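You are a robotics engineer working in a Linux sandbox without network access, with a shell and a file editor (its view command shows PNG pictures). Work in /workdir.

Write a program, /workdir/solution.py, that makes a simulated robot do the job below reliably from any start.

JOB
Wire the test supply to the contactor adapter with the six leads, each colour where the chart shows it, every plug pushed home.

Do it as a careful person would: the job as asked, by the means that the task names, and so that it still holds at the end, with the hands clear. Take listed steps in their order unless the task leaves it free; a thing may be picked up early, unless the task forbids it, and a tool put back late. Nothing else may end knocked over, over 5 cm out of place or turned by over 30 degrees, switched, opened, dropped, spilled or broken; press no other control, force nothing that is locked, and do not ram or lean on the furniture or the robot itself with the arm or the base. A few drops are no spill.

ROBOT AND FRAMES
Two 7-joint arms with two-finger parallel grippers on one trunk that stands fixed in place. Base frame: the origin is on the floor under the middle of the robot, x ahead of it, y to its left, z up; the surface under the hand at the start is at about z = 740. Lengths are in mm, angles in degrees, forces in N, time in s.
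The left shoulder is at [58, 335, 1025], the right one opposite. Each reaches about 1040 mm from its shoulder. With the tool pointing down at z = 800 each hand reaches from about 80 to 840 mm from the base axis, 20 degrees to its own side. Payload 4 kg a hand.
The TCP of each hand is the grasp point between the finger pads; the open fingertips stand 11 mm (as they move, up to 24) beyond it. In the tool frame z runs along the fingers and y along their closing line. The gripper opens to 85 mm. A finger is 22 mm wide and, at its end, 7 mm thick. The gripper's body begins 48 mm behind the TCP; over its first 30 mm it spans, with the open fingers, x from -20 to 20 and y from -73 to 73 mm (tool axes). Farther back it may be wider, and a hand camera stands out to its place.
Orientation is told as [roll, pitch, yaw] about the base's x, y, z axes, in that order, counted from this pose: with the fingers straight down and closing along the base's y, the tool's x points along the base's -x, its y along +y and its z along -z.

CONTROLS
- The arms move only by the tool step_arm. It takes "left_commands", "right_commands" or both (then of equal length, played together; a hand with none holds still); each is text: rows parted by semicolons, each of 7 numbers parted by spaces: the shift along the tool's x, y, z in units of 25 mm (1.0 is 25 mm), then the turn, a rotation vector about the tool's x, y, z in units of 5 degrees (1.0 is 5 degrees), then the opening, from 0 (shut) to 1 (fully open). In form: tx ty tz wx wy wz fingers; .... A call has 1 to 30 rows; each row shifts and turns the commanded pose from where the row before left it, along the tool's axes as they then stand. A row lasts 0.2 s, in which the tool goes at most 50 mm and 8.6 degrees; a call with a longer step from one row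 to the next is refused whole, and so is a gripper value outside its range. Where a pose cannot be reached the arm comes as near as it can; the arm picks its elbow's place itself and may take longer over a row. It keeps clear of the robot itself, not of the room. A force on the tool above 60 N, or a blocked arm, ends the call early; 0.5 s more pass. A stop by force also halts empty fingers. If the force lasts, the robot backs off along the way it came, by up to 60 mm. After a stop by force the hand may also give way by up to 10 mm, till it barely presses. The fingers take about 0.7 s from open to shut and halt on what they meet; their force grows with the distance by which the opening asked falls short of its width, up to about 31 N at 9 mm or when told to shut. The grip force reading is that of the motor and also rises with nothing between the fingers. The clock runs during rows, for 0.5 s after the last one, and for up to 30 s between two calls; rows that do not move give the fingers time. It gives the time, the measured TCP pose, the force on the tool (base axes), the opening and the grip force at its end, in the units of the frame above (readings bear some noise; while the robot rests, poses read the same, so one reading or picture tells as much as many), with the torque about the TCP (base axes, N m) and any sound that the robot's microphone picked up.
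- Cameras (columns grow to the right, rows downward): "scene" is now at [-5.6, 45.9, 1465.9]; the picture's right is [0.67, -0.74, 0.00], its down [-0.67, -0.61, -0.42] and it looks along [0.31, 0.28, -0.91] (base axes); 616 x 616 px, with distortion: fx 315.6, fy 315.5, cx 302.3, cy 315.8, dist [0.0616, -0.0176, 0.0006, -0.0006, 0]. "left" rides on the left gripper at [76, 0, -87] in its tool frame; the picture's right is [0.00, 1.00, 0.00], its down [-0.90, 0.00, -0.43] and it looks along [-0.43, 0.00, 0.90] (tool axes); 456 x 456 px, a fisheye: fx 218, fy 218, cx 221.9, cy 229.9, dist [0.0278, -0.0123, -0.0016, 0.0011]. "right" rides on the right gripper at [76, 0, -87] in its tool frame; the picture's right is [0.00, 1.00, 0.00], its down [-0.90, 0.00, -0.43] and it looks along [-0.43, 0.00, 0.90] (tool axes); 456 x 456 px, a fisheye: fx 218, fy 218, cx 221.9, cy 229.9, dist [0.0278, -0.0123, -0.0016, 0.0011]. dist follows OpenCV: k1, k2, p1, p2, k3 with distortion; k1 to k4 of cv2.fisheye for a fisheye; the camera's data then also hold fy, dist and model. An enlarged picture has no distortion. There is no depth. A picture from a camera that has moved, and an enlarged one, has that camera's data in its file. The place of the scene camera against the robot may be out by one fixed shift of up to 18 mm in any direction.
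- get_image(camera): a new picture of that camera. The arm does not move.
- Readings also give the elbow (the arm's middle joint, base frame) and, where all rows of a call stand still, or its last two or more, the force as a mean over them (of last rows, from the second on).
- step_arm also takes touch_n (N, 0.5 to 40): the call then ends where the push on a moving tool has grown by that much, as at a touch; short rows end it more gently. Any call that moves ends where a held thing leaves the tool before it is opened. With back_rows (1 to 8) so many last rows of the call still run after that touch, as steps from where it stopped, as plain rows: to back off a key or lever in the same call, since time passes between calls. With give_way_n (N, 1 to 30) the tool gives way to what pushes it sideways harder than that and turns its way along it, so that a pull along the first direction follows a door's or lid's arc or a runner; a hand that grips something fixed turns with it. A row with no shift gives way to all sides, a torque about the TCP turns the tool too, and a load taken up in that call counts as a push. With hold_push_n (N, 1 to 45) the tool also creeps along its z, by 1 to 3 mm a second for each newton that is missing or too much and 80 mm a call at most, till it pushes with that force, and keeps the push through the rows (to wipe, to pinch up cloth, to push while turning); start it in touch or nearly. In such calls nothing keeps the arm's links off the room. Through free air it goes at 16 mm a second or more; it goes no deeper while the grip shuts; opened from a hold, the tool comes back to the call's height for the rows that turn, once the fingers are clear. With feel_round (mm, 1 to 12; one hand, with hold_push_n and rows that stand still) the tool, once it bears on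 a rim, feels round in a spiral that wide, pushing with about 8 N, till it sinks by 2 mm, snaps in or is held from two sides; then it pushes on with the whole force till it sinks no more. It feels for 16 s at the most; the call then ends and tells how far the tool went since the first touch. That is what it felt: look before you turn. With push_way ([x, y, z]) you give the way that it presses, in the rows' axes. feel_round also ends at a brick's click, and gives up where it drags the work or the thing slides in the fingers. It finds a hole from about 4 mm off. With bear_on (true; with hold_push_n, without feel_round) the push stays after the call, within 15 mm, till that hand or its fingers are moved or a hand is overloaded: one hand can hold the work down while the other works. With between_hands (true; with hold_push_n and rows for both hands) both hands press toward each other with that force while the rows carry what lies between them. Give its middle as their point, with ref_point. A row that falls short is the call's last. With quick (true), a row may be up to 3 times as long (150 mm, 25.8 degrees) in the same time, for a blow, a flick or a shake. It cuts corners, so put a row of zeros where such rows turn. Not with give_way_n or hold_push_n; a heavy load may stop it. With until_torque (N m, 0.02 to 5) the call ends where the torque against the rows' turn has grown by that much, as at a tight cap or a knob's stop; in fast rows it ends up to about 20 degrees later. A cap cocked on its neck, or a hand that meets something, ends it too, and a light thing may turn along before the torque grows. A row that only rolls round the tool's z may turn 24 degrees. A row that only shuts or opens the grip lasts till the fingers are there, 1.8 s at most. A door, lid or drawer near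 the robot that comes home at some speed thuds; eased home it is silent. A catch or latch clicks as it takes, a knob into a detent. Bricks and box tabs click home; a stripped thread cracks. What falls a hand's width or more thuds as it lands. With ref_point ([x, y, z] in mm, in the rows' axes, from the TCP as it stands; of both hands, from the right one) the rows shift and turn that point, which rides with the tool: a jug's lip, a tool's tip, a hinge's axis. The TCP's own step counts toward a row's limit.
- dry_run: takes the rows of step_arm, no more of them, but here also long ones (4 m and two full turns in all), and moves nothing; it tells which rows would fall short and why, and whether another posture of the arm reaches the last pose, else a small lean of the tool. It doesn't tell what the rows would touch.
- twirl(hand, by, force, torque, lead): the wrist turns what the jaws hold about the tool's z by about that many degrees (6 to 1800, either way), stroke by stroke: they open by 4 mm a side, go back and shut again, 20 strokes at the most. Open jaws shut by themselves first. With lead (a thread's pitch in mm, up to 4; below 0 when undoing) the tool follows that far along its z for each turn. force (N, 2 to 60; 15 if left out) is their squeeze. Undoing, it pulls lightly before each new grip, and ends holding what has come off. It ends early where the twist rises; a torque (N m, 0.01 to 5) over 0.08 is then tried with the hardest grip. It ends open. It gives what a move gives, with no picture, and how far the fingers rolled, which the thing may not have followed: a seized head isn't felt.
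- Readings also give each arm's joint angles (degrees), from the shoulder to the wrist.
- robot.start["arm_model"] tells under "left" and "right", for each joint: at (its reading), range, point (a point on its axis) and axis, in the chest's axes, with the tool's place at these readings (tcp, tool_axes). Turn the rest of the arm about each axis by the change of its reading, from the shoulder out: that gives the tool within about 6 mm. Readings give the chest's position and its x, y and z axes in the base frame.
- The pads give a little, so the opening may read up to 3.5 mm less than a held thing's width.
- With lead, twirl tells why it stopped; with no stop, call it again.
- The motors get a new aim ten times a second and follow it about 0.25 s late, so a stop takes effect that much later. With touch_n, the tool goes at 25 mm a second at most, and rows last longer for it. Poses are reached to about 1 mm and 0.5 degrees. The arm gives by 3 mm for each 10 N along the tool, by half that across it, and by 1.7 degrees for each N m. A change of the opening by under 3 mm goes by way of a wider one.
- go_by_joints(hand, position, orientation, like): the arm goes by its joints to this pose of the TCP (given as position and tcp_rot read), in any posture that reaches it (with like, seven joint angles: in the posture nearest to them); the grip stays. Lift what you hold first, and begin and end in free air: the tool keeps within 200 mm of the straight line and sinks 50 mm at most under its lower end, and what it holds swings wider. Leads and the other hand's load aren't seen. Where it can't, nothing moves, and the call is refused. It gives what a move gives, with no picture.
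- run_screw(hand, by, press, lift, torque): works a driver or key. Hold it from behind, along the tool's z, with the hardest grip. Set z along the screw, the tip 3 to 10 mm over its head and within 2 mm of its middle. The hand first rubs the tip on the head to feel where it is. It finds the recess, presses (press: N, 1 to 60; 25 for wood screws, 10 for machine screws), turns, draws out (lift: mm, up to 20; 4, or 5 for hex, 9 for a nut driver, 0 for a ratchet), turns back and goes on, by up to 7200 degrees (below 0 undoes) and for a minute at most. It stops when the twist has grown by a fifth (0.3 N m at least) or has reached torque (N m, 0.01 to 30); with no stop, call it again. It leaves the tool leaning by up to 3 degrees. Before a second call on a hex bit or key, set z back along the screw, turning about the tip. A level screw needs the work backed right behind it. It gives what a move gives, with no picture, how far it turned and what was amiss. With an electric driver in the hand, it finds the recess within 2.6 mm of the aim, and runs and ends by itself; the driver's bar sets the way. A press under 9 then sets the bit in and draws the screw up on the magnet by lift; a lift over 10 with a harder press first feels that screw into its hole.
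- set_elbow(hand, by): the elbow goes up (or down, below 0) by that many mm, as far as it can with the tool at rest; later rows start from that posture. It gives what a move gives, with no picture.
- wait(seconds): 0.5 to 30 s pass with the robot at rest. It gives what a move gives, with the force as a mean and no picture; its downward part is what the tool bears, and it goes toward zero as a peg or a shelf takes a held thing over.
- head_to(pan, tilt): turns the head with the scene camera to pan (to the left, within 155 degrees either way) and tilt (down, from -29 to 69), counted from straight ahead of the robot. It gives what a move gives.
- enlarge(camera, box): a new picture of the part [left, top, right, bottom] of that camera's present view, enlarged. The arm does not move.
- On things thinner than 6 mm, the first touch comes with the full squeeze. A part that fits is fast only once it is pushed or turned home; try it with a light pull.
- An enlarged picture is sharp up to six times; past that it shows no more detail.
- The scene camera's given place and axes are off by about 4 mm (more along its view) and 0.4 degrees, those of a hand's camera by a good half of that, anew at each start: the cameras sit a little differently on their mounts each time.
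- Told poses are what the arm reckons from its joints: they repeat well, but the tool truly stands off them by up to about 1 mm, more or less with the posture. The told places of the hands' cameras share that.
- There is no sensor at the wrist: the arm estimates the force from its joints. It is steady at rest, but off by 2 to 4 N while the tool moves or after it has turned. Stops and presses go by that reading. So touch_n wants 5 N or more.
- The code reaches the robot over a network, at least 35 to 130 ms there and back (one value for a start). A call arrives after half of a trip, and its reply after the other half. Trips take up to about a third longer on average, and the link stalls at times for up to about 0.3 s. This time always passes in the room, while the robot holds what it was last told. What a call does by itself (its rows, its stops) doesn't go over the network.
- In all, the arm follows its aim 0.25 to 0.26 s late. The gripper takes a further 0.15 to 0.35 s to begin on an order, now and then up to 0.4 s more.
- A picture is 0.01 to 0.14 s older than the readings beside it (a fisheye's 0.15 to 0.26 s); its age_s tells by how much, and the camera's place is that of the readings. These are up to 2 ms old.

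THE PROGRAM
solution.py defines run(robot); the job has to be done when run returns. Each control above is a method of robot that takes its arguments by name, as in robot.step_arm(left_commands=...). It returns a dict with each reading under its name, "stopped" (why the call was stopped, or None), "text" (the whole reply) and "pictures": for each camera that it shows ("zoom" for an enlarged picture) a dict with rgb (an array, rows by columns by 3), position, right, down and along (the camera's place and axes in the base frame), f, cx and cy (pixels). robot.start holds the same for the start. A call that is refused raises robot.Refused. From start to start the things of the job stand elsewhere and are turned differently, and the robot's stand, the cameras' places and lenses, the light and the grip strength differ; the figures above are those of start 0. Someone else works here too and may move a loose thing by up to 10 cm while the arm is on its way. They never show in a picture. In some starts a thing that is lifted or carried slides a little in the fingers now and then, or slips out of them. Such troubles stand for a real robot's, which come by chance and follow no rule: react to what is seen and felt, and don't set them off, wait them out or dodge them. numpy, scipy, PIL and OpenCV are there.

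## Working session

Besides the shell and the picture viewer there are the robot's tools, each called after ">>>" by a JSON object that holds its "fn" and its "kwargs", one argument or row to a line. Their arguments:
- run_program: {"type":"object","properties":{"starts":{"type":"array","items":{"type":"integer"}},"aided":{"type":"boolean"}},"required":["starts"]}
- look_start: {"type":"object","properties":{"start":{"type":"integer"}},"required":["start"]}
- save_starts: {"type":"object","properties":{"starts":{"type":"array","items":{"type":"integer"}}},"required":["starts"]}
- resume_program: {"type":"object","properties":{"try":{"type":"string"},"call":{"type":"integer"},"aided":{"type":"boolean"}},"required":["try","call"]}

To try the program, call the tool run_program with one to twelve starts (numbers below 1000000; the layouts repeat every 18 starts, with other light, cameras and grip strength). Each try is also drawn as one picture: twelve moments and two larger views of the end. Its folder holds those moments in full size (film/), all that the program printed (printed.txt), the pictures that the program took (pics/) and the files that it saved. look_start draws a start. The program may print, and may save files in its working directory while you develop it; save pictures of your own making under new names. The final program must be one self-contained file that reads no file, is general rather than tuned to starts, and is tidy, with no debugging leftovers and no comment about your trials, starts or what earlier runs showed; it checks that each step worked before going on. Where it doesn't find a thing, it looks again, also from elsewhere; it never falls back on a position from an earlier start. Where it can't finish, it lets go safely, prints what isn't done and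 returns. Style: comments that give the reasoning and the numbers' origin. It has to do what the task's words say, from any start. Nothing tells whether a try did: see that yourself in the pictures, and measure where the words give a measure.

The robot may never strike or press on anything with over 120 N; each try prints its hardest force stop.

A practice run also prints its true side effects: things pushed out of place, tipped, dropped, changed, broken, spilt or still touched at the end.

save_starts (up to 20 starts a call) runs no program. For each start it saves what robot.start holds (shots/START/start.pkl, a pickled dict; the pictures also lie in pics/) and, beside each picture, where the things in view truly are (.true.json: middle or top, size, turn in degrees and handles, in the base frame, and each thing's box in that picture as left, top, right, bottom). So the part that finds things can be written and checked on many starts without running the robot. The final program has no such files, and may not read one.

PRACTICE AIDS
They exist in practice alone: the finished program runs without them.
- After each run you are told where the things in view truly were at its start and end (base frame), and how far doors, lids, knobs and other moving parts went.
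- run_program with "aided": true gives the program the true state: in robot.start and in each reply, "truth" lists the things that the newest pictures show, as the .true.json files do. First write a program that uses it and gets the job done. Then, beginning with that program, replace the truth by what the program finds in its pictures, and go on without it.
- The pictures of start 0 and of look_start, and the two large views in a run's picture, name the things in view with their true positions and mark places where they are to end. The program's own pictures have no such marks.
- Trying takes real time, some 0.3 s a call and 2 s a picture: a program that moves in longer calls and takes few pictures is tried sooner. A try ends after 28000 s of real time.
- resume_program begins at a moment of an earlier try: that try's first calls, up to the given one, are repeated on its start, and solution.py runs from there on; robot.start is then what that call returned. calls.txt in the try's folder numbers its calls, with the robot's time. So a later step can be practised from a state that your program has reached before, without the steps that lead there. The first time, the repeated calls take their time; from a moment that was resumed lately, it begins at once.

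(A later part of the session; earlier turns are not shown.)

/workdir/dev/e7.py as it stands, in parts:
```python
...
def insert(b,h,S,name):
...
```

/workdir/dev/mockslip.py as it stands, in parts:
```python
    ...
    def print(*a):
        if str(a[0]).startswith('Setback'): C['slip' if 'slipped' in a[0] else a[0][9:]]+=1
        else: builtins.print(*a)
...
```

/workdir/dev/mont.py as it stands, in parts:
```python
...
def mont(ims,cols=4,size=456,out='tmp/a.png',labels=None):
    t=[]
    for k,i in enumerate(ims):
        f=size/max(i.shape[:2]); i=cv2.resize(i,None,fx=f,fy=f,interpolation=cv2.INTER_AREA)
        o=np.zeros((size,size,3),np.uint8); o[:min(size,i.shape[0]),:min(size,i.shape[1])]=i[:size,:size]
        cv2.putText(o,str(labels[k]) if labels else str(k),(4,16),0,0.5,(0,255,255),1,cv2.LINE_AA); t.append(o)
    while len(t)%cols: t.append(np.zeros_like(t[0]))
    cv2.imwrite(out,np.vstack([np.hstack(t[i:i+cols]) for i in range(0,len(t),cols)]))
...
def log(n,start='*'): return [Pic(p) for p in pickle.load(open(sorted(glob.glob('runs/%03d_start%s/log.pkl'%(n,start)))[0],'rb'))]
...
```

```bash
cd /workdir; cat dev/spy.py dev/full.py dev/few.py dev/mk.sh dev/tr.sh dev/env.py dev/mont.py dev/a20.py dev/ed.py; ls runs/036_start1008 | head; cat runs/036_start5015/printed.txt
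```

```text
import pickle,time,sys
class Spy:
    """development only: logs calls and pictures"""
    def __init__(s,robot,verbose=True):
        s.r=robot; s.start=robot.start; s.Refused=robot.Refused; s.log=[]; s.t0=time.time(); s.last=robot.start; s.truth=robot.start.get('truth'); s.f=open('trace.txt','w'); s.n=0; s.verbose=verbose
    def __getattr__(s,name):
        def call(**kw):
            fr=sys._getframe(1); tags=[]
            while fr and len(tags)<2:
                if fr.f_code.co_name not in('play','glide','zoom','snap','<genexpr>','<listcomp>','call'): tags.append(fr.f_code.co_name)
                fr=fr.f_back
            s.n+=1
            try: r=getattr(s.r,name)(**kw)
            except s.Refused as e:
                s.n-=1; s.say(f'   REFUSED {name} {tags} { {k:np.round(v).tolist() if isinstance(v,list) else str(v)[:50] for k,v in kw.items()} } {e}',False); raise
            s.truth=r.get('truth',s.truth)
            line=f"#{s.n} [{time.time()-s.t0:.0f}|{r.get('time',s.last['time'])}] {name[:5]} {'<'.join(tags)}"
            if 'left_position' in r:
                s.last=r
                for h in('left','right'):
                    if h+'_commands' in kw or kw.get('hand')==h:
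                        line+=f" | {h[0]} {r[h+'_position']} {np.round(r[h+'_tcp_rot'][1:]).astype(int).tolist()} F{r[h+'_force']} w{r[h+'_gripper_width']} q{np.round(r[h+'_joint angles']).astype(int).tolist()}".replace(', ',',')
                known=('time','left_','right_','chest','head','left joints allow','right joints allow')
                line+=''.join(' !! '+l[:160] for l in r['text'].split('\n') if not l.startswith(known))
            for c,p in r.get('pictures',{}).items():
                p=dict(p); p.update(tag=tags[0],cam=kw.get('camera'),truth=r.get('truth'),state={k:v for k,v in s.last.items() if k not in('pictures','text','truth','arm_model')}); line+=f' pic{len(s.log)}'
                p['png']=cv2.imencode('.png',p.pop('rgb'))[1]; s.log.append(p)
            s.say(line,s.verbose); return r
        return call
    def say(s,line,show=True):
        print(line,file=s.f,flush=True)
        if show: print(line)
    def plugs(s,name): return [t for t in s.truth or [] if t['name']==name+' plug']
    def tr(s,name): s.say('     '+str([(t['centre'],t.get('tilt')) for t in s.plugs(name)]),s.verbose)
    def save(s): pickle.dump(s.log,open('log.pkl','wb'))
_run=run
def run(robot):
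    global print
    import builtins,traceback
    spy=Spy(robot,False); globals()['SPY']=spy
    def say(*a,**k):
        if 'file' in k: return builtins.print(*a,**k)
        builtins.print(f'#{spy.n}',*a); builtins.print('>>>',*a,file=spy.f,flush=True)
    print=say
    def logged(name,show):
        f=globals()[name]
        def g(*a,**k):
            r=f(*a,**k)
            with np.printoptions(precision=2,suppress=True): spy.say('      '+name+' '+show(r,*a),False)
            return r
        globals()[name]=g
    def tru(c,p):
        T=[np.array(t['centre']) for t in spy.plugs(c)]
        return f' off {min((p.at(29)-t for t in T),key=np.linalg.norm).round(1)}' if T else ''
    logged('find_hanging_plug',lambda r,v,c,e,reach:f'{c} {r[0].middle.round(1)} ax {r[0].axis} merit {r[1]:.2f} vs expected {(r[0].middle-e).round(1)}'+tru(c,r[0]))
    logged('find_held_plug',lambda r,v,c,e:f'{c} {r[0].middle.round(1)} ax {r[0].axis} merit {r[1]:.2f} vs expected {(r[0].middle-e.middle).round(1)}'+tru(c,r[0]))
    logged('find_lying_plugs',lambda r,v,c,*a:c+' '+'; '.join(f'{p.middle.round(1)} hd {heading_of(p.axis):.0f} cl {p.clutter}'+tru(c,p) for p in r))
    logged('fit_panel',lambda r,v,p,reach:f'{r[0].middle.round(1)} hd {r[0].heading:.1f} rings {r[1]:.1f} moved {(r[0].middle-p.middle).round(1)}')
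    logged('follow_panel',lambda r,a,b,p,s:f'{s} '+('None' if r is None else f'{(r.middle-p.middle).round(1)} {r.heading-p.heading:.0f}'))
    logged('plug_rise',lambda r,v,c,s:f'{c} {r:.1f}')
    _wire=Job.wire
    def wire(s,c):
        spy.say(f'===== {c}',False); _wire(s,c); spy.save()
    Job.wire=wire
    try: MAIN(spy)
    except Exception: print(traceback.format_exc()[-1500:])
    finally: spy.save()
def MAIN(robot):
    _run(robot)
MISHAPS=5
#!/bin/bash
# dev build: parts + spy + experiment
cd /workdir; cat src/p*.py dev/spy.py "$@" > solution.py; python3 -m py_compile solution.py
#!/bin/bash
# tr.sh RUN FROM TO [q]
f=$(ls /workdir/runs/$1*/trace.txt | head -1)
awk -v a=$2 -v b=$3 '/^#/{n=substr($1,2)+0} n>=a&&n<=b' $f | if [ "$4" = q ]; then sed 's/step_ //; s/find_//; s/_plug//' | grep -v "enlar\|REFUSED" | cut -c1-260; else sed 's/ q\[[^]]*\]//g; s/step_ //; s/find_//; s/_plug//; s/\[[0-9]*|/[/' | grep -v "enlar\|REFUSED" | cut -c1-170; fi | head -70
import pickle,time,glob,json,sys
for f in sorted(glob.glob('src/p*.py')): exec(compile(open(f).read(),f,'exec'))
sys.path.insert(0,'dev')
from mont import mont,log
np.set_printoptions(precision=1,suppress=True,linewidth=220)
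def shot(s): return pickle.load(open(f'shots/{s}/start.pkl','rb'))
exec(open('dev/draw.py').read())
import sys,pickle,cv2,numpy as np,glob
def mont(ims,cols=4,size=456,out='tmp/a.png',labels=None):
    t=[]
    for k,i in enumerate(ims):
        f=size/max(i.shape[:2]); i=cv2.resize(i,None,fx=f,fy=f,interpolation=cv2.INTER_AREA)
        o=np.zeros((size,size,3),np.uint8); o[:min(size,i.shape[0]),:min(size,i.shape[1])]=i[:size,:size]
        cv2.putText(o,str(labels[k]) if labels else str(k),(4,16),0,0.5,(0,255,255),1,cv2.LINE_AA); t.append(o)
    while len(t)%cols: t.append(np.zeros_like(t[0]))
    cv2.imwrite(out,np.vstack([np.hstack(t[i:i+cols]) for i in range(0,len(t),cols)]))
class Pic(dict):
    def __missing__(s,k):
        if k!='rgb': raise KeyError(k)
        return cv2.imdecode(s['png'],1)
def log(n,start='*'): return [Pic(p) for p in pickle.load(open(sorted(glob.glob('runs/%03d_start%s/log.pkl'%(n,start)))[0],'rb'))]
if __name__=='__main__':
    a=sys.argv[1].split('_')
    L=log(int(a[0]),*a[1:])
    idx=eval(sys.argv[2]) if len(sys.argv)>2 and sys.argv[2] else range(len(L))
    if isinstance(idx,str): idx=[i for i,p in enumerate(L) if idx in p['tag']]
    mont([L[i]['rgb'][...,::-1].copy() for i in idx],int(sys.argv[3]) if len(sys.argv)>3 else 4,int(sys.argv[4]) if len(sys.argv)>4 else 456,labels=[f"{i} {L[i]['tag']} {L[i].get('cam','')}" for i in idx])
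import sys,re,glob; sys.path.insert(0,'dev')
from mont import *
for n,s in eval(sys.argv[1]):
    L=log(n,s); tr=open(glob.glob('runs/%03d_start%s/trace.txt'%(n,s))[0]).read().split('\n')
    col=None; done=set(); last={}; out=[]; prev=''
    for l in tr:
        if l.startswith('====='): col=l.split()[1]; done.add(col)
        if l.startswith('#'): prev=l
        if l.startswith('#') and int(l.split()[0][1:])>470: break
        m=re.search(r'held_plug.*vs expected \[(.*?)\]',l)
        if m and 'line_up' in prev and np.linalg.norm(np.array(m[1].split(),float))>2: out.append(f'slide {prev.split()[0]} {col} {m[1]}')
        if re.search(r' pic\d+$',l):
            p=L[int(l.split()[-1][3:])]
            for t in p['truth'] or []:
                c=t['name'].split()[0]
                if 'lead' in t['name'] and c not in done:
                    if c in last and np.linalg.norm(np.subtract(t['centre'],last[c]))>12: out.append(f'moved {c} {l.split()[0]} {p["tag"]}:{col} {np.subtract(t["centre"],last[c]).astype(int)}')
                    last[c]=t['centre']
    print(n,s,'; '.join(out))
def sub(f,a,b):
    import glob
    f=f if '/' in f else glob.glob(f'src/{f}*.py')[0]
    s=open(f).read(); assert s.count(a)==1,(f,s.count(a),a); open(f,'w').write(s.replace(a,b))
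def between(f,a,z,b):
    """replace from a up to (not including) z"""
    import glob
    f=f if '/' in f else glob.glob(f'src/{f}*.py')[0]
    s=open(f).read(); assert s.count(a)==1,(f,s.count(a),a); i=s.index(a); j=s.index(z,i+len(a)) if z else len(s); open(f,'w').write(s[:i]+b+s[j:])
calls.txt
film
film.png
log.pkl
pics
printed.txt
solution.py
trace.txt
#297 Setback: the green plug did not snap home in the adapter.
#311 Setback: the green plug sits askew in the right hand.
#329 Setback: the green plug sits askew in the right hand.
#400 Setback: the free blue plug does not hang at the station.
#405 Setback: the free blue plug does not hang at the station.
#456 Setback: the blue plug sits askew in the left hand.
#478 Setback: the blue plug sits askew in the left hand.
#500 Setback: the left hand shut to 0.0 mm instead of on a plug.
#502 Setback: the plug slipped out of the right hand.
#528 Setback: the right hand shut to 0.0 mm instead of on a plug.
#537 Setback: the left hand shut to 0.0 mm instead of on a plug.
#541 Setback: the left arm stopped on its way.
#544 Setback: there is no room for the hand beside the plugs.
#547 Setback: there is no room for the hand beside the plugs.
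#550 Setback: there is no room for the hand beside the plugs.
#558 Setback: the red plug is not where it was seen.
#566 Setback: the red plug is not where it was seen.
#574 Setback: the red plug is not where it was seen.
#582 Setback: the red plug is not where it was seen.
#594 Setback: the left hand shut to 1.5 mm instead of on a plug.
#599 Setback: there is no room for the hand beside the plugs.
#602 Setback: there is no room for the hand beside the plugs.
#605 Setback: there is no room for the hand beside the plugs.
#608 Setback: there is no room for the hand beside the plugs.
#611 Setback: there is no room for the hand beside the plugs.
#624 Setback: the blue lead was not found.
#637 Setback: the blue lead was not found.
#650 Setback: the blue lead was not found.
#663 Setback: the blue lead was not found.
#676 Setback: the blue lead was not found.
#682 Setback: the red plug is not where it was seen.
#690 Setback: the red plug is not where it was seen.
#698 Setback: the red plug is not where it was seen.
#706 Setback: the red plug is not where it was seen.
#714 Setback: the red plug is not where it was seen.
#719 Setback: there is no room for the hand beside the plugs.
#722 Setback: there is no room for the hand beside the plugs.
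#727 Setback: there is no room for the hand beside the plugs.
#730 Setback: there is no room for the hand beside the plugs.
#735 Setback: there is no room for the hand beside the plugs.
#748 Setback: the blue lead was not found.
#761 Setback: the blue lead was not found.
#774 Setback: the blue lead was not found.
#787 Setback: the blue lead was not found.
#800 Setback: the blue lead was not found.
#806 Setback: the red plug is not where it was seen.
#814 Setback: the red plug is not where it was seen.
#822 Setback: the red plug is not where it was seen.
#830 Setback: the red plug is not where it was seen.
#838 Setback: the red plug is not where it was seen.
#842 Not done: the blue plug is not known to be home in the supply.
#842 Not done: the green plug is not known to be home in the supply.
#842 Not done: the red plug is not known to be home in the supply.
#842 Not done: the green plug is not known to be home in the adapter.
#842 Not done: the blue plug is not known to be home in the adapter.
#842 Not done: the red plug is not known to be home in the adapter.
```

```bash
cd /workdir; python3 dev/a20.py "[(36,1008),(36,5015),(36,6007),(36,7011),(36,34),(36,4003)]"; dev/tr.sh 036_start5015 255 312
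```

```text
36 1008 moved green #149 sight_hanging:grey [147 135  12]
36 5015 moved blue #28 sight_hanging:black [177 106  27]; slide #326 green 7.8 1.  1. ; slide #328 green  2.8  0.4 -0.6
36 6007 moved green #160 sight_hanging:brown [ 97 -87  17]; slide #240 green  1.7 -0.1  1.5; slide #419 red  3.   0.6 -1.2; slide #421 red -3.5 -0.5  1.6; slide #423 red  4.   0.4 -2. ; slide #425 red -2.6 -0.3  1.8
36 7011 slide #132 grey  1.9 -1.2 -6.3
36 34 slide #49 black  1.9 -1.3 -0.6; moved green #98 sight_hanging:grey [59 83 11]; slide #412 red -2.3 -0.5  0.7; slide #414 red  3.6  0.7 -1.4; slide #416 red -2.2 -0.4  1.3
36 4003 
#255 [474.6] catch<catch_free | r [503.5,-10.5,852.1] [-40,20] F[-1.1,0.0,0.1] w55.1
      hanging green [513.4  -7.5 831.9] ax [ 0.   -0.04  1.  ] merit 0.73 vs expected [ 1.2  0.7 -0.2] off [-0.6 -0.4 -0.1]
#257 [476.5] set_fingers<grip | r [503.3,-10.5,852.1] [-40,21] F[-1.2,-1.5,0.7] w12.9
      held green [511.8  -7.1 832.3] ax [-0.03 -0.01  1.  ] merit 0.59 vs expected [ 0.   0.2 -0. ] off [-2.2 -1.1  0.3]
#259 [478.9] carry<take_anew | l [457.7,83.2,1005.0] [-22,-27] F[0.1,-1.4,2.9] w12.6 | r [455.7,-100.6,1005.6] [-22,20] F[-0.7,-0.2,0.1] w12.9
#260 [480.8] carry<take_anew | l [491.2,-5.3,853.2] [-40,-20] F[0.1,-0.4,2.6] w12.6 | r [467.4,-28.2,1142.2] [-18,20] F[-0.8,-1.5,-1.4] w12.9
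#261 [482.3] set_fingers<let_go | l [491.1,-5.2,853.0] [-40,-20] F[1.3,1.2,1.6] w48.5
      hanging green [509.9  -6.1 834.4] ax [-0.09 -0.08  0.99] merit 0.70 vs expected [-2.6  6.3  0.4] off [ 3.   3.1 -0.6]
#263 [484.1] catch<take_anew | l [500.9,-3.4,853.9] [-40,-20] F[-2.2,0.8,-0.1] w48.5
      hanging green [505.8   0.5 834.1] ax [-0.09 -0.1   0.99] merit 0.67 vs expected [-3.3  7.3 -0.3] off [-0.   0.7  0.1]
#265 [485.9] catch<take_anew | l [498.1,-0.6,854.2] [-40,-20] F[0.3,-1.7,-1.3] w48.5
      hanging green [505.3   0.8 833.9] ax [-0.09 -0.1   0.99] merit 0.63 vs expected [-1.7  4.4 -0.3] off [-0.5  1.  -0.1]
#267 [487.5] catch<take_anew | l [497.9,0.3,854.3] [-40,-20] F[0.4,-1.1,0.8] w48.5
      hanging green [505.7   0.9 833.9] ax [-0.09 -0.1   0.99] merit 0.65 vs expected [-0.5  3.3 -0.2] off [-0.1  1.1 -0.1]
#269 [489.4] set_fingers<grip | l [498.0,0.4,854.2] [-40,-20] F[1.6,-0.4,0.5] w13.7
      held green [504.5  -1.1 834.3] ax [-0.07  0.03  1.  ] merit 0.51 vs expected [-2.   1.5 -0.2] off [-0.3  0.8  0.3]
#271 [491.7] carry<carry_over | l [457.4,82.8,1006.1] [-22,-27] F[0.7,-0.5,-0.4] w13.7 | r [455.1,-100.6,1005.5] [-22,21] F[-1.0,-1.2,1.8] w12.9
#272 [493.1] carry<carry_over | l [555.3,118.0,962.7] [-15,-12] F[-0.9,-1.0,0.7] w13.7 | r [568.3,-91.4,963.0] [-15,8] F[-2.7,0.9,-0.2] w12.9
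#273 [494.9] connect<next_step | r [597.3,-42.3,870.8] [-40,8] F[-0.3,-1.1,0.9] w12.9
      held green [607.  -40.5 851.4] ax [-0.05 -0.01  1.  ] merit 0.58 vs expected [0.5 0.3 0.2] off [-1.9 -0.5  0.4]
      fit_panel [632.4 -83.7 784.7] hd -0.0 rings 1.1 moved [ 0.1  0.4 -0.1]
#275 [496.6] line_up<hole | r [596.3,-44.0,839.0] [-40,8] F[-0.3,-1.1,1.9] w12.9
      held green [607.1 -42.5 819.3] ax [0.07 0.01 1.  ] merit 0.61 vs expected [ 1.2 -0.3 -0.2] off [-1.  -0.5  0.3]
      fit_panel [631.7 -83.9 784.9] hd 0.0 rings 2.7 moved [-0.6  0.2  0.2]
#277 [497.8] line_up<hole | r [596.5,-44.1,840.2] [-40,8] F[0.1,0.0,-0.5] w12.9
#278 [499.0] nudge<press | r [596.0,-43.5,831.0] [-40,8] F[-1.7,-1.0,6.2] w12.9
#279 [499.9] nudge<press | r [596.1,-43.5,831.0] [-40,8] F[0.5,-0.3,3.8] w12.9
#280 [501.5] nudge<press | r [596.5,-43.2,823.4] [-41,8] F[-6.5,-5.0,20.3] w12.9
#281 [502.3] nudge<press | r [596.8,-43.3,823.8] [-41,8] F[-0.7,-0.6,3.4] w12.9
#282 [503.6] set_fingers<let_go | r [596.3,-43.5,822.8] [-40,8] F[-2.1,-0.5,0.9] w23.7
#283 [504.8] set_fingers<grip | r [596.4,-43.4,823.1] [-40,8] F[-1.7,-0.5,0.7] w12.9
#284 [505.6] nudge<grip_in_socket | r [596.4,-43.4,823.1] [-40,8] F[-1.7,-0.4,1.0] w12.9
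#285 [506.9] nudge<press | r [596.0,-43.2,821.5] [-41,8] F[-6.2,-3.8,18.1] w12.9
#286 [507.7] nudge<press | r [596.3,-43.6,822.4] [-40,8] F[-0.2,-1.2,2.9] w12.9
#287 [508.9] set_fingers<let_go | r [596.3,-43.6,821.2] [-40,8] F[-0.4,-1.0,1.0] w23.7
#288 [510.2] set_fingers<grip | r [596.4,-43.6,821.5] [-40,8] F[0.4,-1.3,1.3] w12.9
#289 [511.0] nudge<grip_in_socket | r [596.4,-43.6,821.5] [-40,8] F[0.8,-1.2,1.4] w12.9
#290 [512.2] nudge<press | r [596.4,-43.3,819.9] [-41,8] F[-8.2,-5.5,18.7] w12.9
#291 [513.0] nudge<press | r [596.6,-43.3,821.2] [-40,8] F[0.5,-0.7,2.4] w12.9
#292 [514.3] set_fingers<let_go | r [596.5,-43.2,819.3] [-40,8] F[-0.4,-0.1,-0.5] w23.7
#293 [515.5] set_fingers<grip | r [596.5,-43.3,819.5] [-40,8] F[0.4,0.4,0.6] w12.9
#294 [516.4] nudge<grip_in_socket | r [596.5,-43.3,819.5] [-40,8] F[0.6,-0.1,0.5] w12.9
#295 [517.6] nudge<press | r [596.2,-43.5,818.2] [-40,8] F[-6.9,-4.6,17.6] w12.9
#296 [518.4] nudge<press | r [596.6,-43.5,818.8] [-40,8] F[-1.3,-0.8,1.9] w12.9
#297 [520.0] nudge<plug_in | r [596.5,-43.6,858.8] [-40,8] F[0.8,-0.7,-0.9] w12.9
>>> Setback: the green plug did not snap home in the adapter.
#298 [522.3] carry<take_anew | l [458.4,82.9,1006.3] [-22,-27] F[0.3,-0.9,-0.1] w13.7 | r [457.2,-102.2,1005.8] [-22,20] F[-0.6,-0.7,-0.6] w12.9
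#299 [524.6] carry<take_anew | l [473.5,13.6,1142.3] [-18,-35] F[-1.8,1.1,-0.6] w13.7 | r [504.4,-15.1,854.4] [-40,20] F[-0.6,-1.4,1.0] w12.9
#300 [526.0] set_fingers<let_go | r [504.5,-16.0,854.4] [-40,20] F[-0.2,-1.0,0.4] w48.5
      hanging green [503.5 -28.9 843.2] ax [-0.02  0.22  0.98] merit 0.49 vs expected [ -8.9 -16.6   9.2] off [ 5.5  2.7 -3.7]
#302 [527.9] catch<take_anew | r [495.3,-29.8,862.4] [-40,20] F[0.2,0.2,-0.1] w48.5
      hanging green [507.7 -20.9 843.2] ax [0.12 0.21 0.97] merit 0.60 vs expected [4.3 6.  0.2] off [ 2.4  0.6 -1.7]
#304 [529.6] catch<take_anew | r [497.5,-26.4,862.3] [-40,21] F[-0.9,-1.7,-0.1] w48.5
      hanging green [508.5 -20.3 843.4] ax [0.12 0.21 0.97] merit 0.58 vs expected [2.4 2.7 0.4] off [ 2.2  0.2 -1.5]
#306 [531.3] catch<take_anew | r [498.6,-25.1,863.2] [-40,20] F[0.0,-0.8,-0.8] w48.5
      hanging green [508.8 -19.8 843. ] ax [0.03 0.17 0.98] merit 0.50 vs expected [ 1.6  1.7 -0. ] off [ 2.7  0.9 -1.9]
#308 [533.0] catch<take_anew | r [501.0,-21.0,862.7] [-40,20] F[-1.8,-2.1,1.2] w48.5
      hanging green [508.2 -20.5 843.3] ax [0.02 0.18 0.98] merit 0.58 vs expected [-0.9 -2.   0.3] off [ 2.2  0.1 -1.6]
#310 [534.7] set_fingers<grip | r [500.9,-21.1,862.6] [-40,20] F[-1.4,-1.9,1.6] w13.3
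      held green [505.7 -19.2 844.3] ax [0.38 0.14 0.92] merit 0.59 vs expected [-3.6 -1.2  1.4] off [-0.1  0.5 -0.6]
>>> Setback: the green plug sits askew in the right hand.
#312 [535.8] carry<take_anew | l [473.4,13.6,1142.1] [-18,-35] F[0.0,0.9,0.1] w13.7 | r [504.0,-14.3,854.0] [-40,20] F[-1.4,-0.6,1.0] w13.3
```

```bash
cd /workdir; grep -n "^#27[46]\|^#30[1-9]\|^#311\|^#399\|^#398\|^#397\|^#39[0-6]" runs/036_start5015/trace.txt | grep pic | cut -c1-100; grep -c heard runs/036_start5015/trace.txt; grep heard runs/036_start5015/trace.txt | sed 's/ q\[[^]]*\]//g' | cut -c1-220
```

```text
364:#274 [1116|494.9] enlar sight_held<line_up pic72
368:#276 [1123|496.6] enlar sight_held<line_up pic73
396:#301 [1211|526.0] enlar sight_hanging<catch pic74
399:#303 [1217|527.9] enlar sight_hanging<catch pic75
402:#305 [1221|529.6] enlar sight_hanging<catch pic76
405:#307 [1225|531.3] enlar sight_hanging<catch pic77
408:#309 [1228|533.0] enlar sight_hanging<catch pic78
411:#311 [1232|534.7] enlar sight_held<catch pic79
519:#390 [1493|661.4] step_ nudge<pick_up | r [484.8,-140.0,877.0] [0,52] F[1.8,-0.4,-3.2] w12.6 q[2
520:#391 [1520|667.7] step_ reach<pick_up | r [464.6,-175.2,961.6] [1,-144] F[4.9,3.5,-5.5] w12.9 q[
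521:#392 [1540|673.9] step_ reach<pick_up | r [436.2,-216.6,1044.3] [-30,20] F[1.2,-1.5,-1.6] w12.9 
522:#393 [1550|678.1] step_ draw<pick_up | r [436.3,-216.0,1133.7] [-30,20] F[0.6,-0.7,-0.9] w12.6 q
523:#394 [1559|682.0] step_ pick_up<next_step | r [437.1,-41.8,1161.5] [-30,20] F[1.8,-1.2,-0.2] w12
528:#399 [1582|693.6] enlar sight_hanging<catch pic99
11
#59 [261|102.9] step_ nudge<press | r [648.5,-122.1,823.3] [-36,-24] F[-7.3,-2.3,17.9] w12.6 !! heard: snap
#74 [332|132.1] step_ nudge<press | l [631.3,66.8,821.0] [-40,-13] F[-5.8,1.5,14.2] w12.9 !! heard: snap
#132 [541|234.5] step_ nudge<press | r [650.2,-83.4,822.4] [-35,-4] F[-7.8,-3.1,19.4] w12.9 !! heard: snap
#162 [645|283.0] step_ nudge<press | l [634.1,21.9,821.7] [-37,4] F[-4.4,2.3,18.7] w12.9 !! heard: snap
#215 [861|376.9] step_ nudge<press | r [647.6,-41.2,822.1] [-40,-4] F[-5.6,-4.1,18.1] w13.3 !! heard: snap
#229 [947|409.3] step_ find_hole<plug_in | l [634.0,108.2,821.0] [-41,-13] F[-2.8,1.7,2.2] w13.7 !! the left tool went since the first touch: [-0.3, 0.1, -6.2] !! heard: snap !! stopped in row 3 (left hand): it sank and 
#359 [1379|594.1] step_ nudge<press | r [595.4,-43.6,819.5] [-49,8] F[-6.4,-4.0,20.3] w13.3 !! heard: snap
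#374 [1442|624.4] step_ nudge<press | l [587.3,65.6,822.6] [-37,-12] F[-2.1,0.8,18.1] w13.7 !! heard: snap
#392 [1540|673.9] step_ reach<pick_up | r [436.2,-216.6,1044.3] [-30,20] F[1.2,-1.5,-1.6] w12.9 !! heard: pop
#499 [1920|833.4] step_ set_fingers<grip | l [411.4,36.1,933.1] [-41,-11] F[-1.0,-4.2,-0.9] w0.0 !! heard: thud !! stops so far: 1, the hardest at 63 N !! stopped in row 1 (left hand): the force on the tool passed its li
#501 [1960|841.8] go_by by_joints<reach | l [472.7,249.8,997.6] [-41,67] F[9.2,1.5,1.8] w0.0 !! heard: thud, thud, thud !! stops so far: 2, the hardest at 96 N !! stopped (left hand): the force on the tool passed its lim
```

```bash
cd /workdir; grep -n "pic" runs/036_start5015/trace.txt | awk '{n=substr($1,index($1,"#")+1)+0} n>=340&&n<=410' | cut -c1-80; python3 dev/mont.py 36_5015 "[72,73,74,79]" 2 700
```

```text
458:#343 [1332|573.6] enlar sight_held<line_up pic91
462:#345 [1337|575.2] enlar sight_held<line_up pic92
487:#368 [1422|617.8] enlar sight_held<line_up pic93
491:#370 [1428|619.5] enlar sight_held<line_up pic94
505:#381 [1467|646.1] enlar follow_boxes<next_step pic95
508:#382 [1470|646.1] enlar find_lead<pick_up pic96
511:#384 [1477|653.0] enlar pick_up<next_step pic97
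514:#386 [1481|655.3] enlar pick_up<next_step pic98
516:#387 [1484|657.1] step_ pick_up<next_step | r [485.1,-139.9,782.1] [0,52] F[
517:#388 [1486|658.5] step_ pick_up<next_step | r [485.6,-140.1,766.9] [0,52] F[
519:#390 [1493|661.4] step_ nudge<pick_up | r [484.8,-140.0,877.0] [0,52] F[1.8,
520:#391 [1520|667.7] step_ reach<pick_up | r [464.6,-175.2,961.6] [1,-144] F[4.
521:#392 [1540|673.9] step_ reach<pick_up | r [436.2,-216.6,1044.3] [-30,20] F[1
522:#393 [1550|678.1] step_ draw<pick_up | r [436.3,-216.0,1133.7] [-30,20] F[0.
523:#394 [1559|682.0] step_ pick_up<next_step | r [437.1,-41.8,1161.5] [-30,20] 
528:#399 [1582|693.6] enlar sight_hanging<catch pic99
530:#400 [1583|693.6] enlar sight_hanging<catch pic100
536:#404 [1592|698.4] enlar sight_hanging<catch pic101
538:#405 [1593|698.4] enlar sight_hanging<catch pic102
```

View /workdir/tmp/a.png

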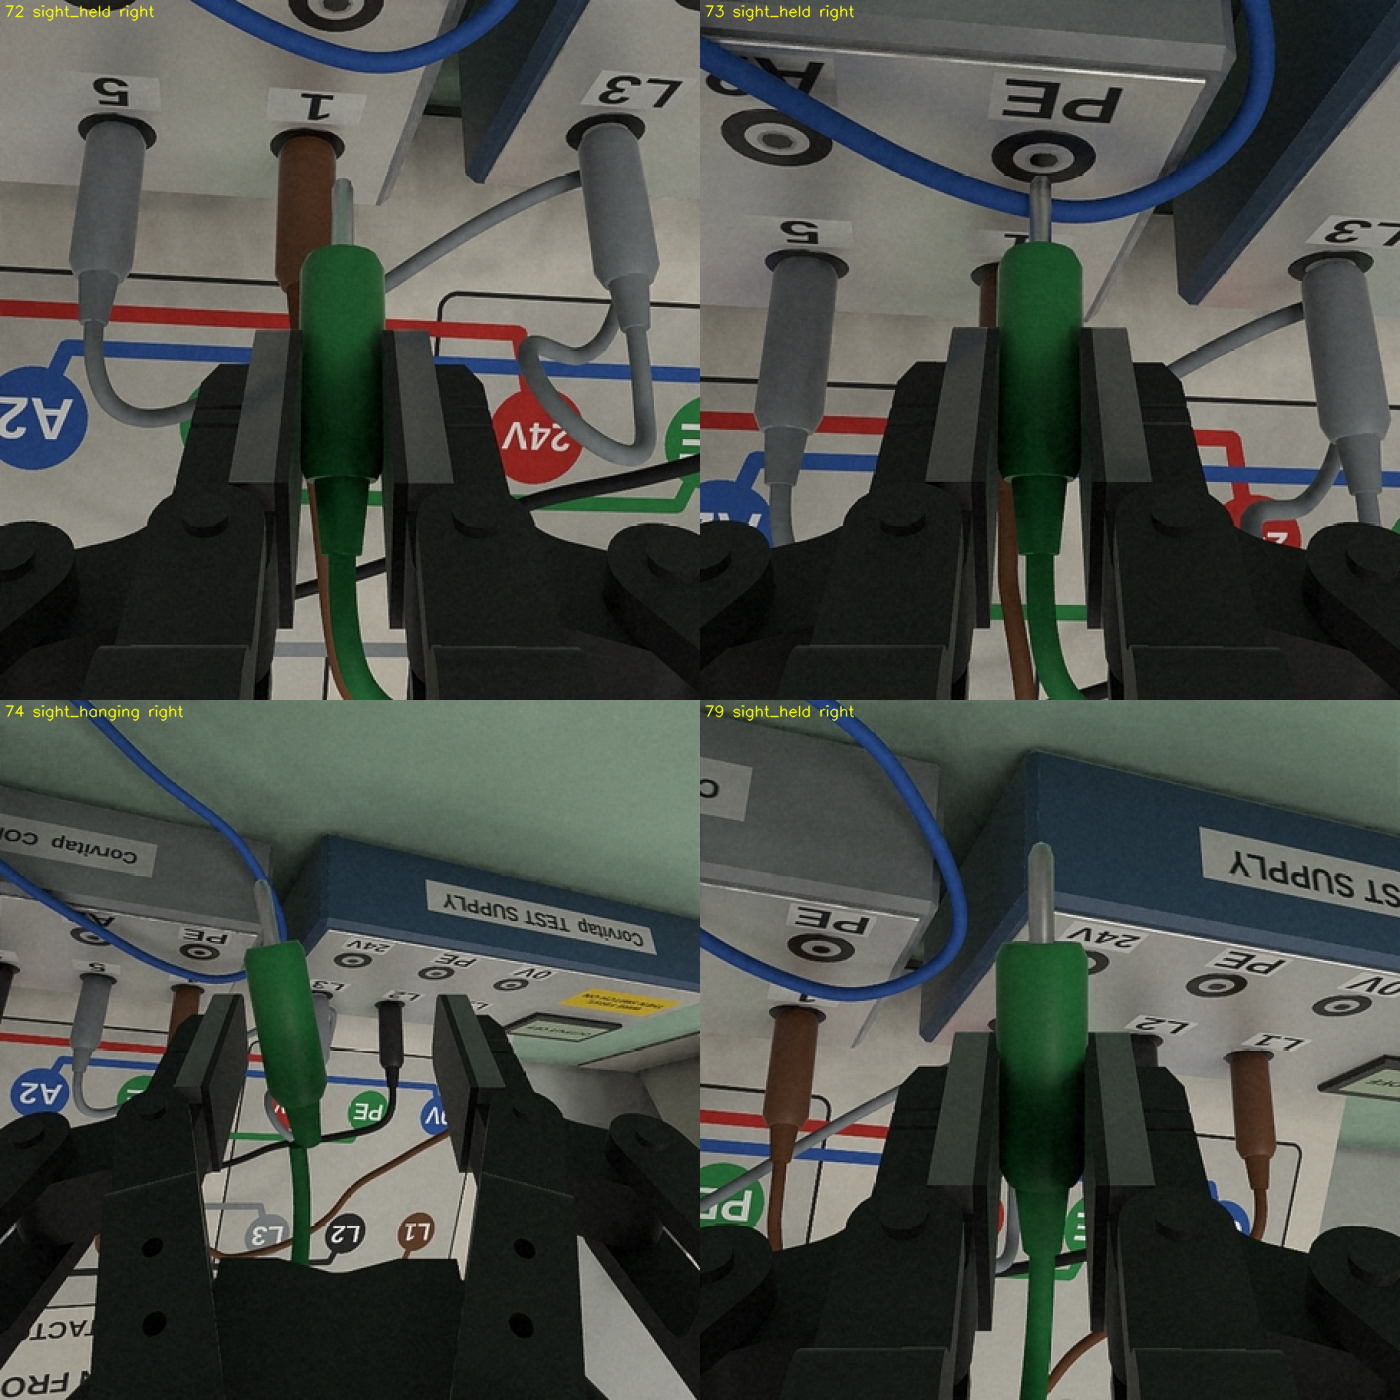

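```bash
cd /workdir; dev/tr.sh 036_start5015 1 32; grep -n "pic" runs/036_start5015/trace.txt | head -14 | cut -c1-80
```

```text
#1 [5.0] reach<rest | r [407.9,-288.9,1135.8] [0,-93] F[0.0,2.2,-0.5] w85.1
#2 [8.8] reach<rest | r [404.6,-374.7,1183.9] [0,174] F[0.3,1.9,-0.9] w85.1
#3 [13.3] reach<rest | l [432.3,350.4,1119.1] [0,105] F[6.9,-4.3,-4.6] w85.1
#4 [17.5] reach<rest | l [358.8,505.8,1183.6] [0,-150] F[8.7,-6.8,-5.0] w85.1
===== black
#7 [24.0] reach<rest | l [386.3,427.5,1183.9] [0,-164] F[9.1,-3.1,-4.3] w85.1
#8 [25.4] reach<rest | r [376.8,-452.2,1183.8] [0,160] F[1.3,2.5,-0.9] w85.1
      follow_panel 1 [0. 0. 0.] 0
      follow_panel -1 [0. 0. 0.] 0
      lyings black 
      lyings black [ 516.2 -283.1  746.5] hd 166 cl [0.01 0.  ]; [ 526.9 -239.6  746.5] hd 167 cl [0.01 0.01]
#12 [32.0] reach<travel | r [516.1,-283.5,895.7] [0,166] F[0.0,2.3,-0.9] w22.9
      lyings black [ 510.6 -276.2  746.5] hd 165 cl [0. 0.]; [ 521.4 -233.9  746.5] hd 166 cl [0.   0.01]
#14 [34.4] reach<travel | r [510.5,-275.7,810.8] [0,165] F[0.7,2.1,0.4] w22.9
      lyings black [ 510.1 -276.2  746.5] hd 166 cl [0. 0.]; [ 521.1 -234.2  746.5] hd 166 cl [0.   0.01]
#16 [36.1] pick_up<next_step | r [510.0,-277.0,781.8] [0,165] F[0.5,2.0,0.2] w22.9
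#17 [37.6] pick_up<next_step | r [510.1,-277.1,765.9] [0,165] F[0.3,0.2,-0.4] w22.9
#18 [38.8] set_fingers<grip | r [510.1,-277.1,766.1] [0,165] F[1.1,0.3,0.8] w12.9
#19 [40.4] nudge<pick_up | r [509.9,-276.8,876.4] [0,165] F[-1.3,0.4,-2.4] w12.9
#20 [44.9] reach<pick_up | r [496.8,-268.3,960.7] [-15,-87] F[-1.0,-0.9,-1.9] w12.9
#21 [49.2] reach<pick_up | r [476.9,-269.8,1044.1] [-30,20] F[1.1,-2.0,-1.2] w12.9
#22 [53.4] draw<pick_up | r [476.3,-268.8,1133.0] [-30,20] F[-1.4,-0.5,-1.6] w12.6
#23 [57.2] pick_up<next_step | r [438.7,-39.6,1158.6] [-30,20] F[0.3,-1.1,0.9] w12.6
#24 [58.5] set_fingers<catch_free | l [386.0,427.7,1184.0] [0,-164] F[8.7,-4.4,-3.9] w55.1
#25 [63.0] reach<travel | l [408.6,221.0,1035.8] [0,88] F[5.4,-1.9,-1.9] w55.1
#26 [67.5] reach<travel | l [423.6,18.8,883.6] [-40,-20] F[-2.8,2.1,-0.6] w55.1
#27 [68.8] catch_free<next_step | l [470.7,2.5,864.4] [-40,-20] F[-3.9,1.6,-0.8] w55.1
      hanging black [537.8 -31.8 832.3] ax [-0.    0.01  1.  ] merit 0.71 vs expected [ 25.4 -19.5  -1.7]
#29 [70.6] catch<catch_free | l [528.9,-29.7,851.2] [-40,-20] F[-3.0,1.3,-0.3] w55.1
      hanging black [512.4 -16.9 831.5] ax [ 0.08 -0.02  1.  ] merit 0.55 vs expected [-25.5  14.8  -0.8]
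#31 [72.3] catch<catch_free | l [516.6,-21.4,851.7] [-40,-20] F[-2.0,1.3,-1.6] w55.1
      hanging black [503.7 -22.8 829.6] ax [0.08 0.   1.  ] merit 0.52 vs expected [-21.8   1.5  -2.3]
5:#5 [23|17.5] enlar survey<attempt pic0
6:#6 [27|17.5] enlar survey<attempt pic1
10:#9 [39|25.4] enlar follow_boxes<next_step pic2
13:#10 [44|25.4] enlar find_lead<pick_up pic3
15:#11 [48|25.4] enlar find_lead<pick_up pic4
18:#13 [55|32.0] enlar pick_up<next_step pic5
21:#15 [59|34.4] enlar pick_up<next_step pic6
23:#16 [61|36.1] step_ pick_up<next_step | r [510.0,-277.0,781.8] [0,165] F[0.5,
24:#17 [62|37.6] step_ pick_up<next_step | r [510.1,-277.1,765.9] [0,165] F[0.3,
26:#19 [70|40.4] step_ nudge<pick_up | r [509.9,-276.8,876.4] [0,165] F[-1.3,0.4
27:#20 [83|44.9] step_ reach<pick_up | r [496.8,-268.3,960.7] [-15,-87] F[-1.0,-
28:#21 [97|49.2] step_ reach<pick_up | r [476.9,-269.8,1044.1] [-30,20] F[1.1,-2
29:#22 [109|53.4] step_ draw<pick_up | r [476.3,-268.8,1133.0] [-30,20] F[-1.4,-
30:#23 [120|57.2] step_ pick_up<next_step | r [438.7,-39.6,1158.6] [-30,20] F[0.
```

```bash
cd /workdir; python3 dev/mont.py 36_5015 "[2,4,5,7,8,9]" 3 600; python3 - <<'E'
import sys; sys.path.insert(0,'dev')
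from mont import *
L=log(36,5015)
for i in (2,4,5,6,7,8,9,10,12,16,20):
    print(i,[(t['name'],t['centre']) for t in L[i]['truth'] or [] if t['name'].split()[0] in('blue','black')])
E
```

```text
2 [('blue lead', [388.0, -175.0, 744.0]), ('blue plug', [486.0, -125.0, 746.0]), ('blue plug', [497.0, -168.0, 746.0]), ('black lead', [415.0, -228.0, 744.0])]
4 [('blue lead', [388.0, -175.0, 744.0]), ('blue plug', [486.0, -125.0, 746.0]), ('blue plug', [497.0, -168.0, 746.0]), ('black lead', [415.0, -228.0, 744.0])]
5 [('blue lead', [388.0, -175.0, 744.0]), ('blue plug', [486.0, -125.0, 746.0]), ('blue plug', [497.0, -168.0, 746.0]), ('black lead', [415.0, -228.0, 744.0])]
6 [('blue lead', [388.0, -175.0, 744.0]), ('blue plug', [486.0, -125.0, 746.0]), ('blue plug', [497.0, -168.0, 746.0]), ('black lead', [415.0, -228.0, 744.0])]
7 [('blue lead', [565.0, -69.0, 771.0]), ('blue plug', [482.0, -138.0, 746.0]), ('blue plug', [525.0, -167.0, 751.0]), ('black lead', [518.0, -14.0, 1018.0])]
8 [('blue lead', [565.0, -69.0, 771.0]), ('blue plug', [482.0, -138.0, 746.0]), ('blue plug', [525.0, -167.0, 751.0]), ('black lead', [514.0, -13.0, 1018.0])]
9 [('blue lead', [565.0, -69.0, 771.0]), ('blue plug', [482.0, -138.0, 746.0]), ('blue plug', [525.0, -167.0, 751.0]), ('black lead', [504.0, -14.0, 1016.0])]
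10 [('blue lead', [565.0, -69.0, 771.0]), ('blue plug', [482.0, -138.0, 746.0]), ('blue plug', [525.0, -167.0, 751.0]), ('black lead', [506.0, -14.0, 1016.0])]
12 [('blue lead', [565.0, -69.0, 771.0]), ('blue plug', [482.0, -138.0, 746.0]), ('blue plug', [525.0, -167.0, 751.0]), ('black lead', [507.0, -13.0, 1017.0])]
16 [('blue lead', [565.0, -69.0, 771.0]), ('blue plug', [482.0, -138.0, 746.0]), ('blue plug', [525.0, -167.0, 751.0]), ('black lead', [510.0, -21.0, 1018.0])]
20 [('blue lead', [565.0, -69.0, 771.0]), ('blue plug', [482.0, -138.0, 746.0]), ('blue plug', [525.0, -167.0, 751.0]), ('black lead', [677.0, -31.0, 921.0])]
```

View /workdir/tmp/a.png

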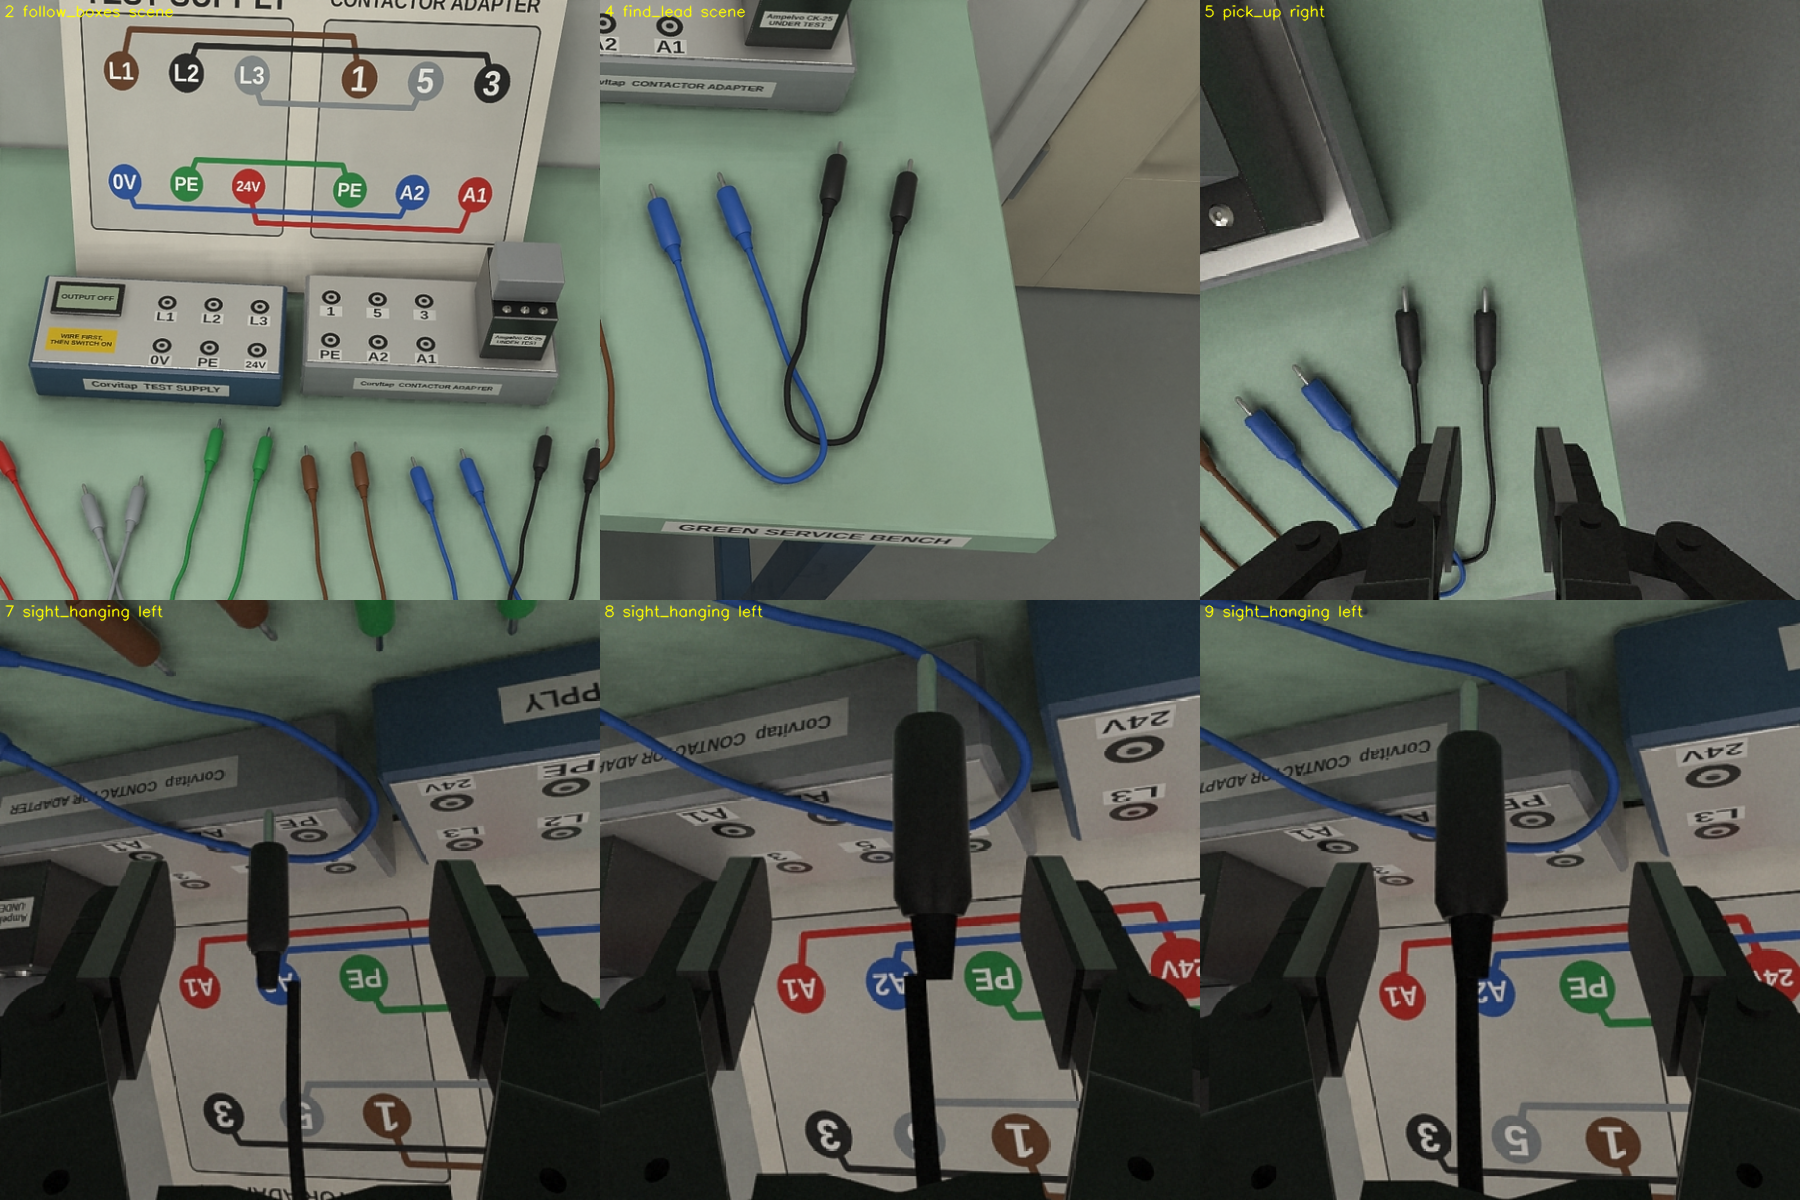

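```bash
cd /workdir; for s in 1008:149 6007:160 34:98; do r=${s%:*}; n=${s#*:}; echo $r; grep " pic[0-9]" runs/036_start$r/trace.txt | awk -v n=$n '{k=substr($1,2)+0} k>=n-26&&k<=n' | cut -c1-80; done; grep " pic[0-9]" runs/036_start1008/trace.txt | grep find_lead | head -12
```

```text
1008
#132 [565|248.8] enlar follow_boxes<next_step pic34
#133 [568|248.8] enlar find_lead<pick_up pic35
#135 [576|254.1] enlar pick_up<next_step pic36
#137 [581|256.8] enlar pick_up<next_step pic37
#149 [655|287.1] enlar sight_hanging<catch pic38
6007
#142 [578|275.6] enlar follow_boxes<next_step pic37
#143 [581|275.6] enlar find_lead<pick_up pic38
#145 [588|281.4] enlar pick_up<next_step pic39
#147 [592|283.4] enlar pick_up<next_step pic40
#160 [680|317.8] enlar sight_hanging<catch pic41
34
#77 [319|147.9] enlar follow_boxes<next_step pic20
#78 [322|147.9] enlar find_lead<pick_up pic21
#79 [326|147.9] enlar find_lead<pick_up pic22
#80 [330|147.9] enlar find_lead<pick_up pic23
#82 [338|156.6] enlar pick_up<next_step pic24
#84 [343|159.1] enlar pick_up<next_step pic25
#98 [442|197.3] enlar sight_hanging<catch pic26
#6 [30|12.4] enlar find_lead<pick_up pic3
#7 [34|12.4] enlar find_lead<pick_up pic4
#70 [305|133.2] enlar find_lead<pick_up pic20
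#133 [568|248.8] enlar find_lead<pick_up pic35
#205 [900|380.7] enlar find_lead<pick_up pic53
#206 [901|380.7] enlar find_lead<pick_up pic54
#207 [903|380.7] enlar find_lead<pick_up pic55
#270 [1171|500.5] enlar find_lead<pick_up pic69
#272 [1178|500.5] enlar find_lead<pick_up pic71
#274 [1185|500.5] enlar find_lead<pick_up pic73
#276 [1192|500.5] enlar find_lead<pick_up pic75
#278 [1199|500.5] enlar find_lead<pick_up pic77
```

```bash
cd /workdir; python3 - <<'E'
import sys; sys.path.insert(0,'dev')
from mont import *
A=log(36,1008);B=log(36,6007);C=log(36,34)
def nxt(L,i): return next(k for k in range(i,len(L)) if L[k]['tag']=='find_lead')
ims=[A[35],A[53],A[69],B[38],B[nxt(B,42)],C[21],C[23],C[nxt(C,27)],C[22]]
mont([p['rgb'][...,::-1].copy() for p in ims],3,600,labels=['1008 before','after','later','6007 before','after','34 before','before','after','before'])
E
```

```text
(no output)
```

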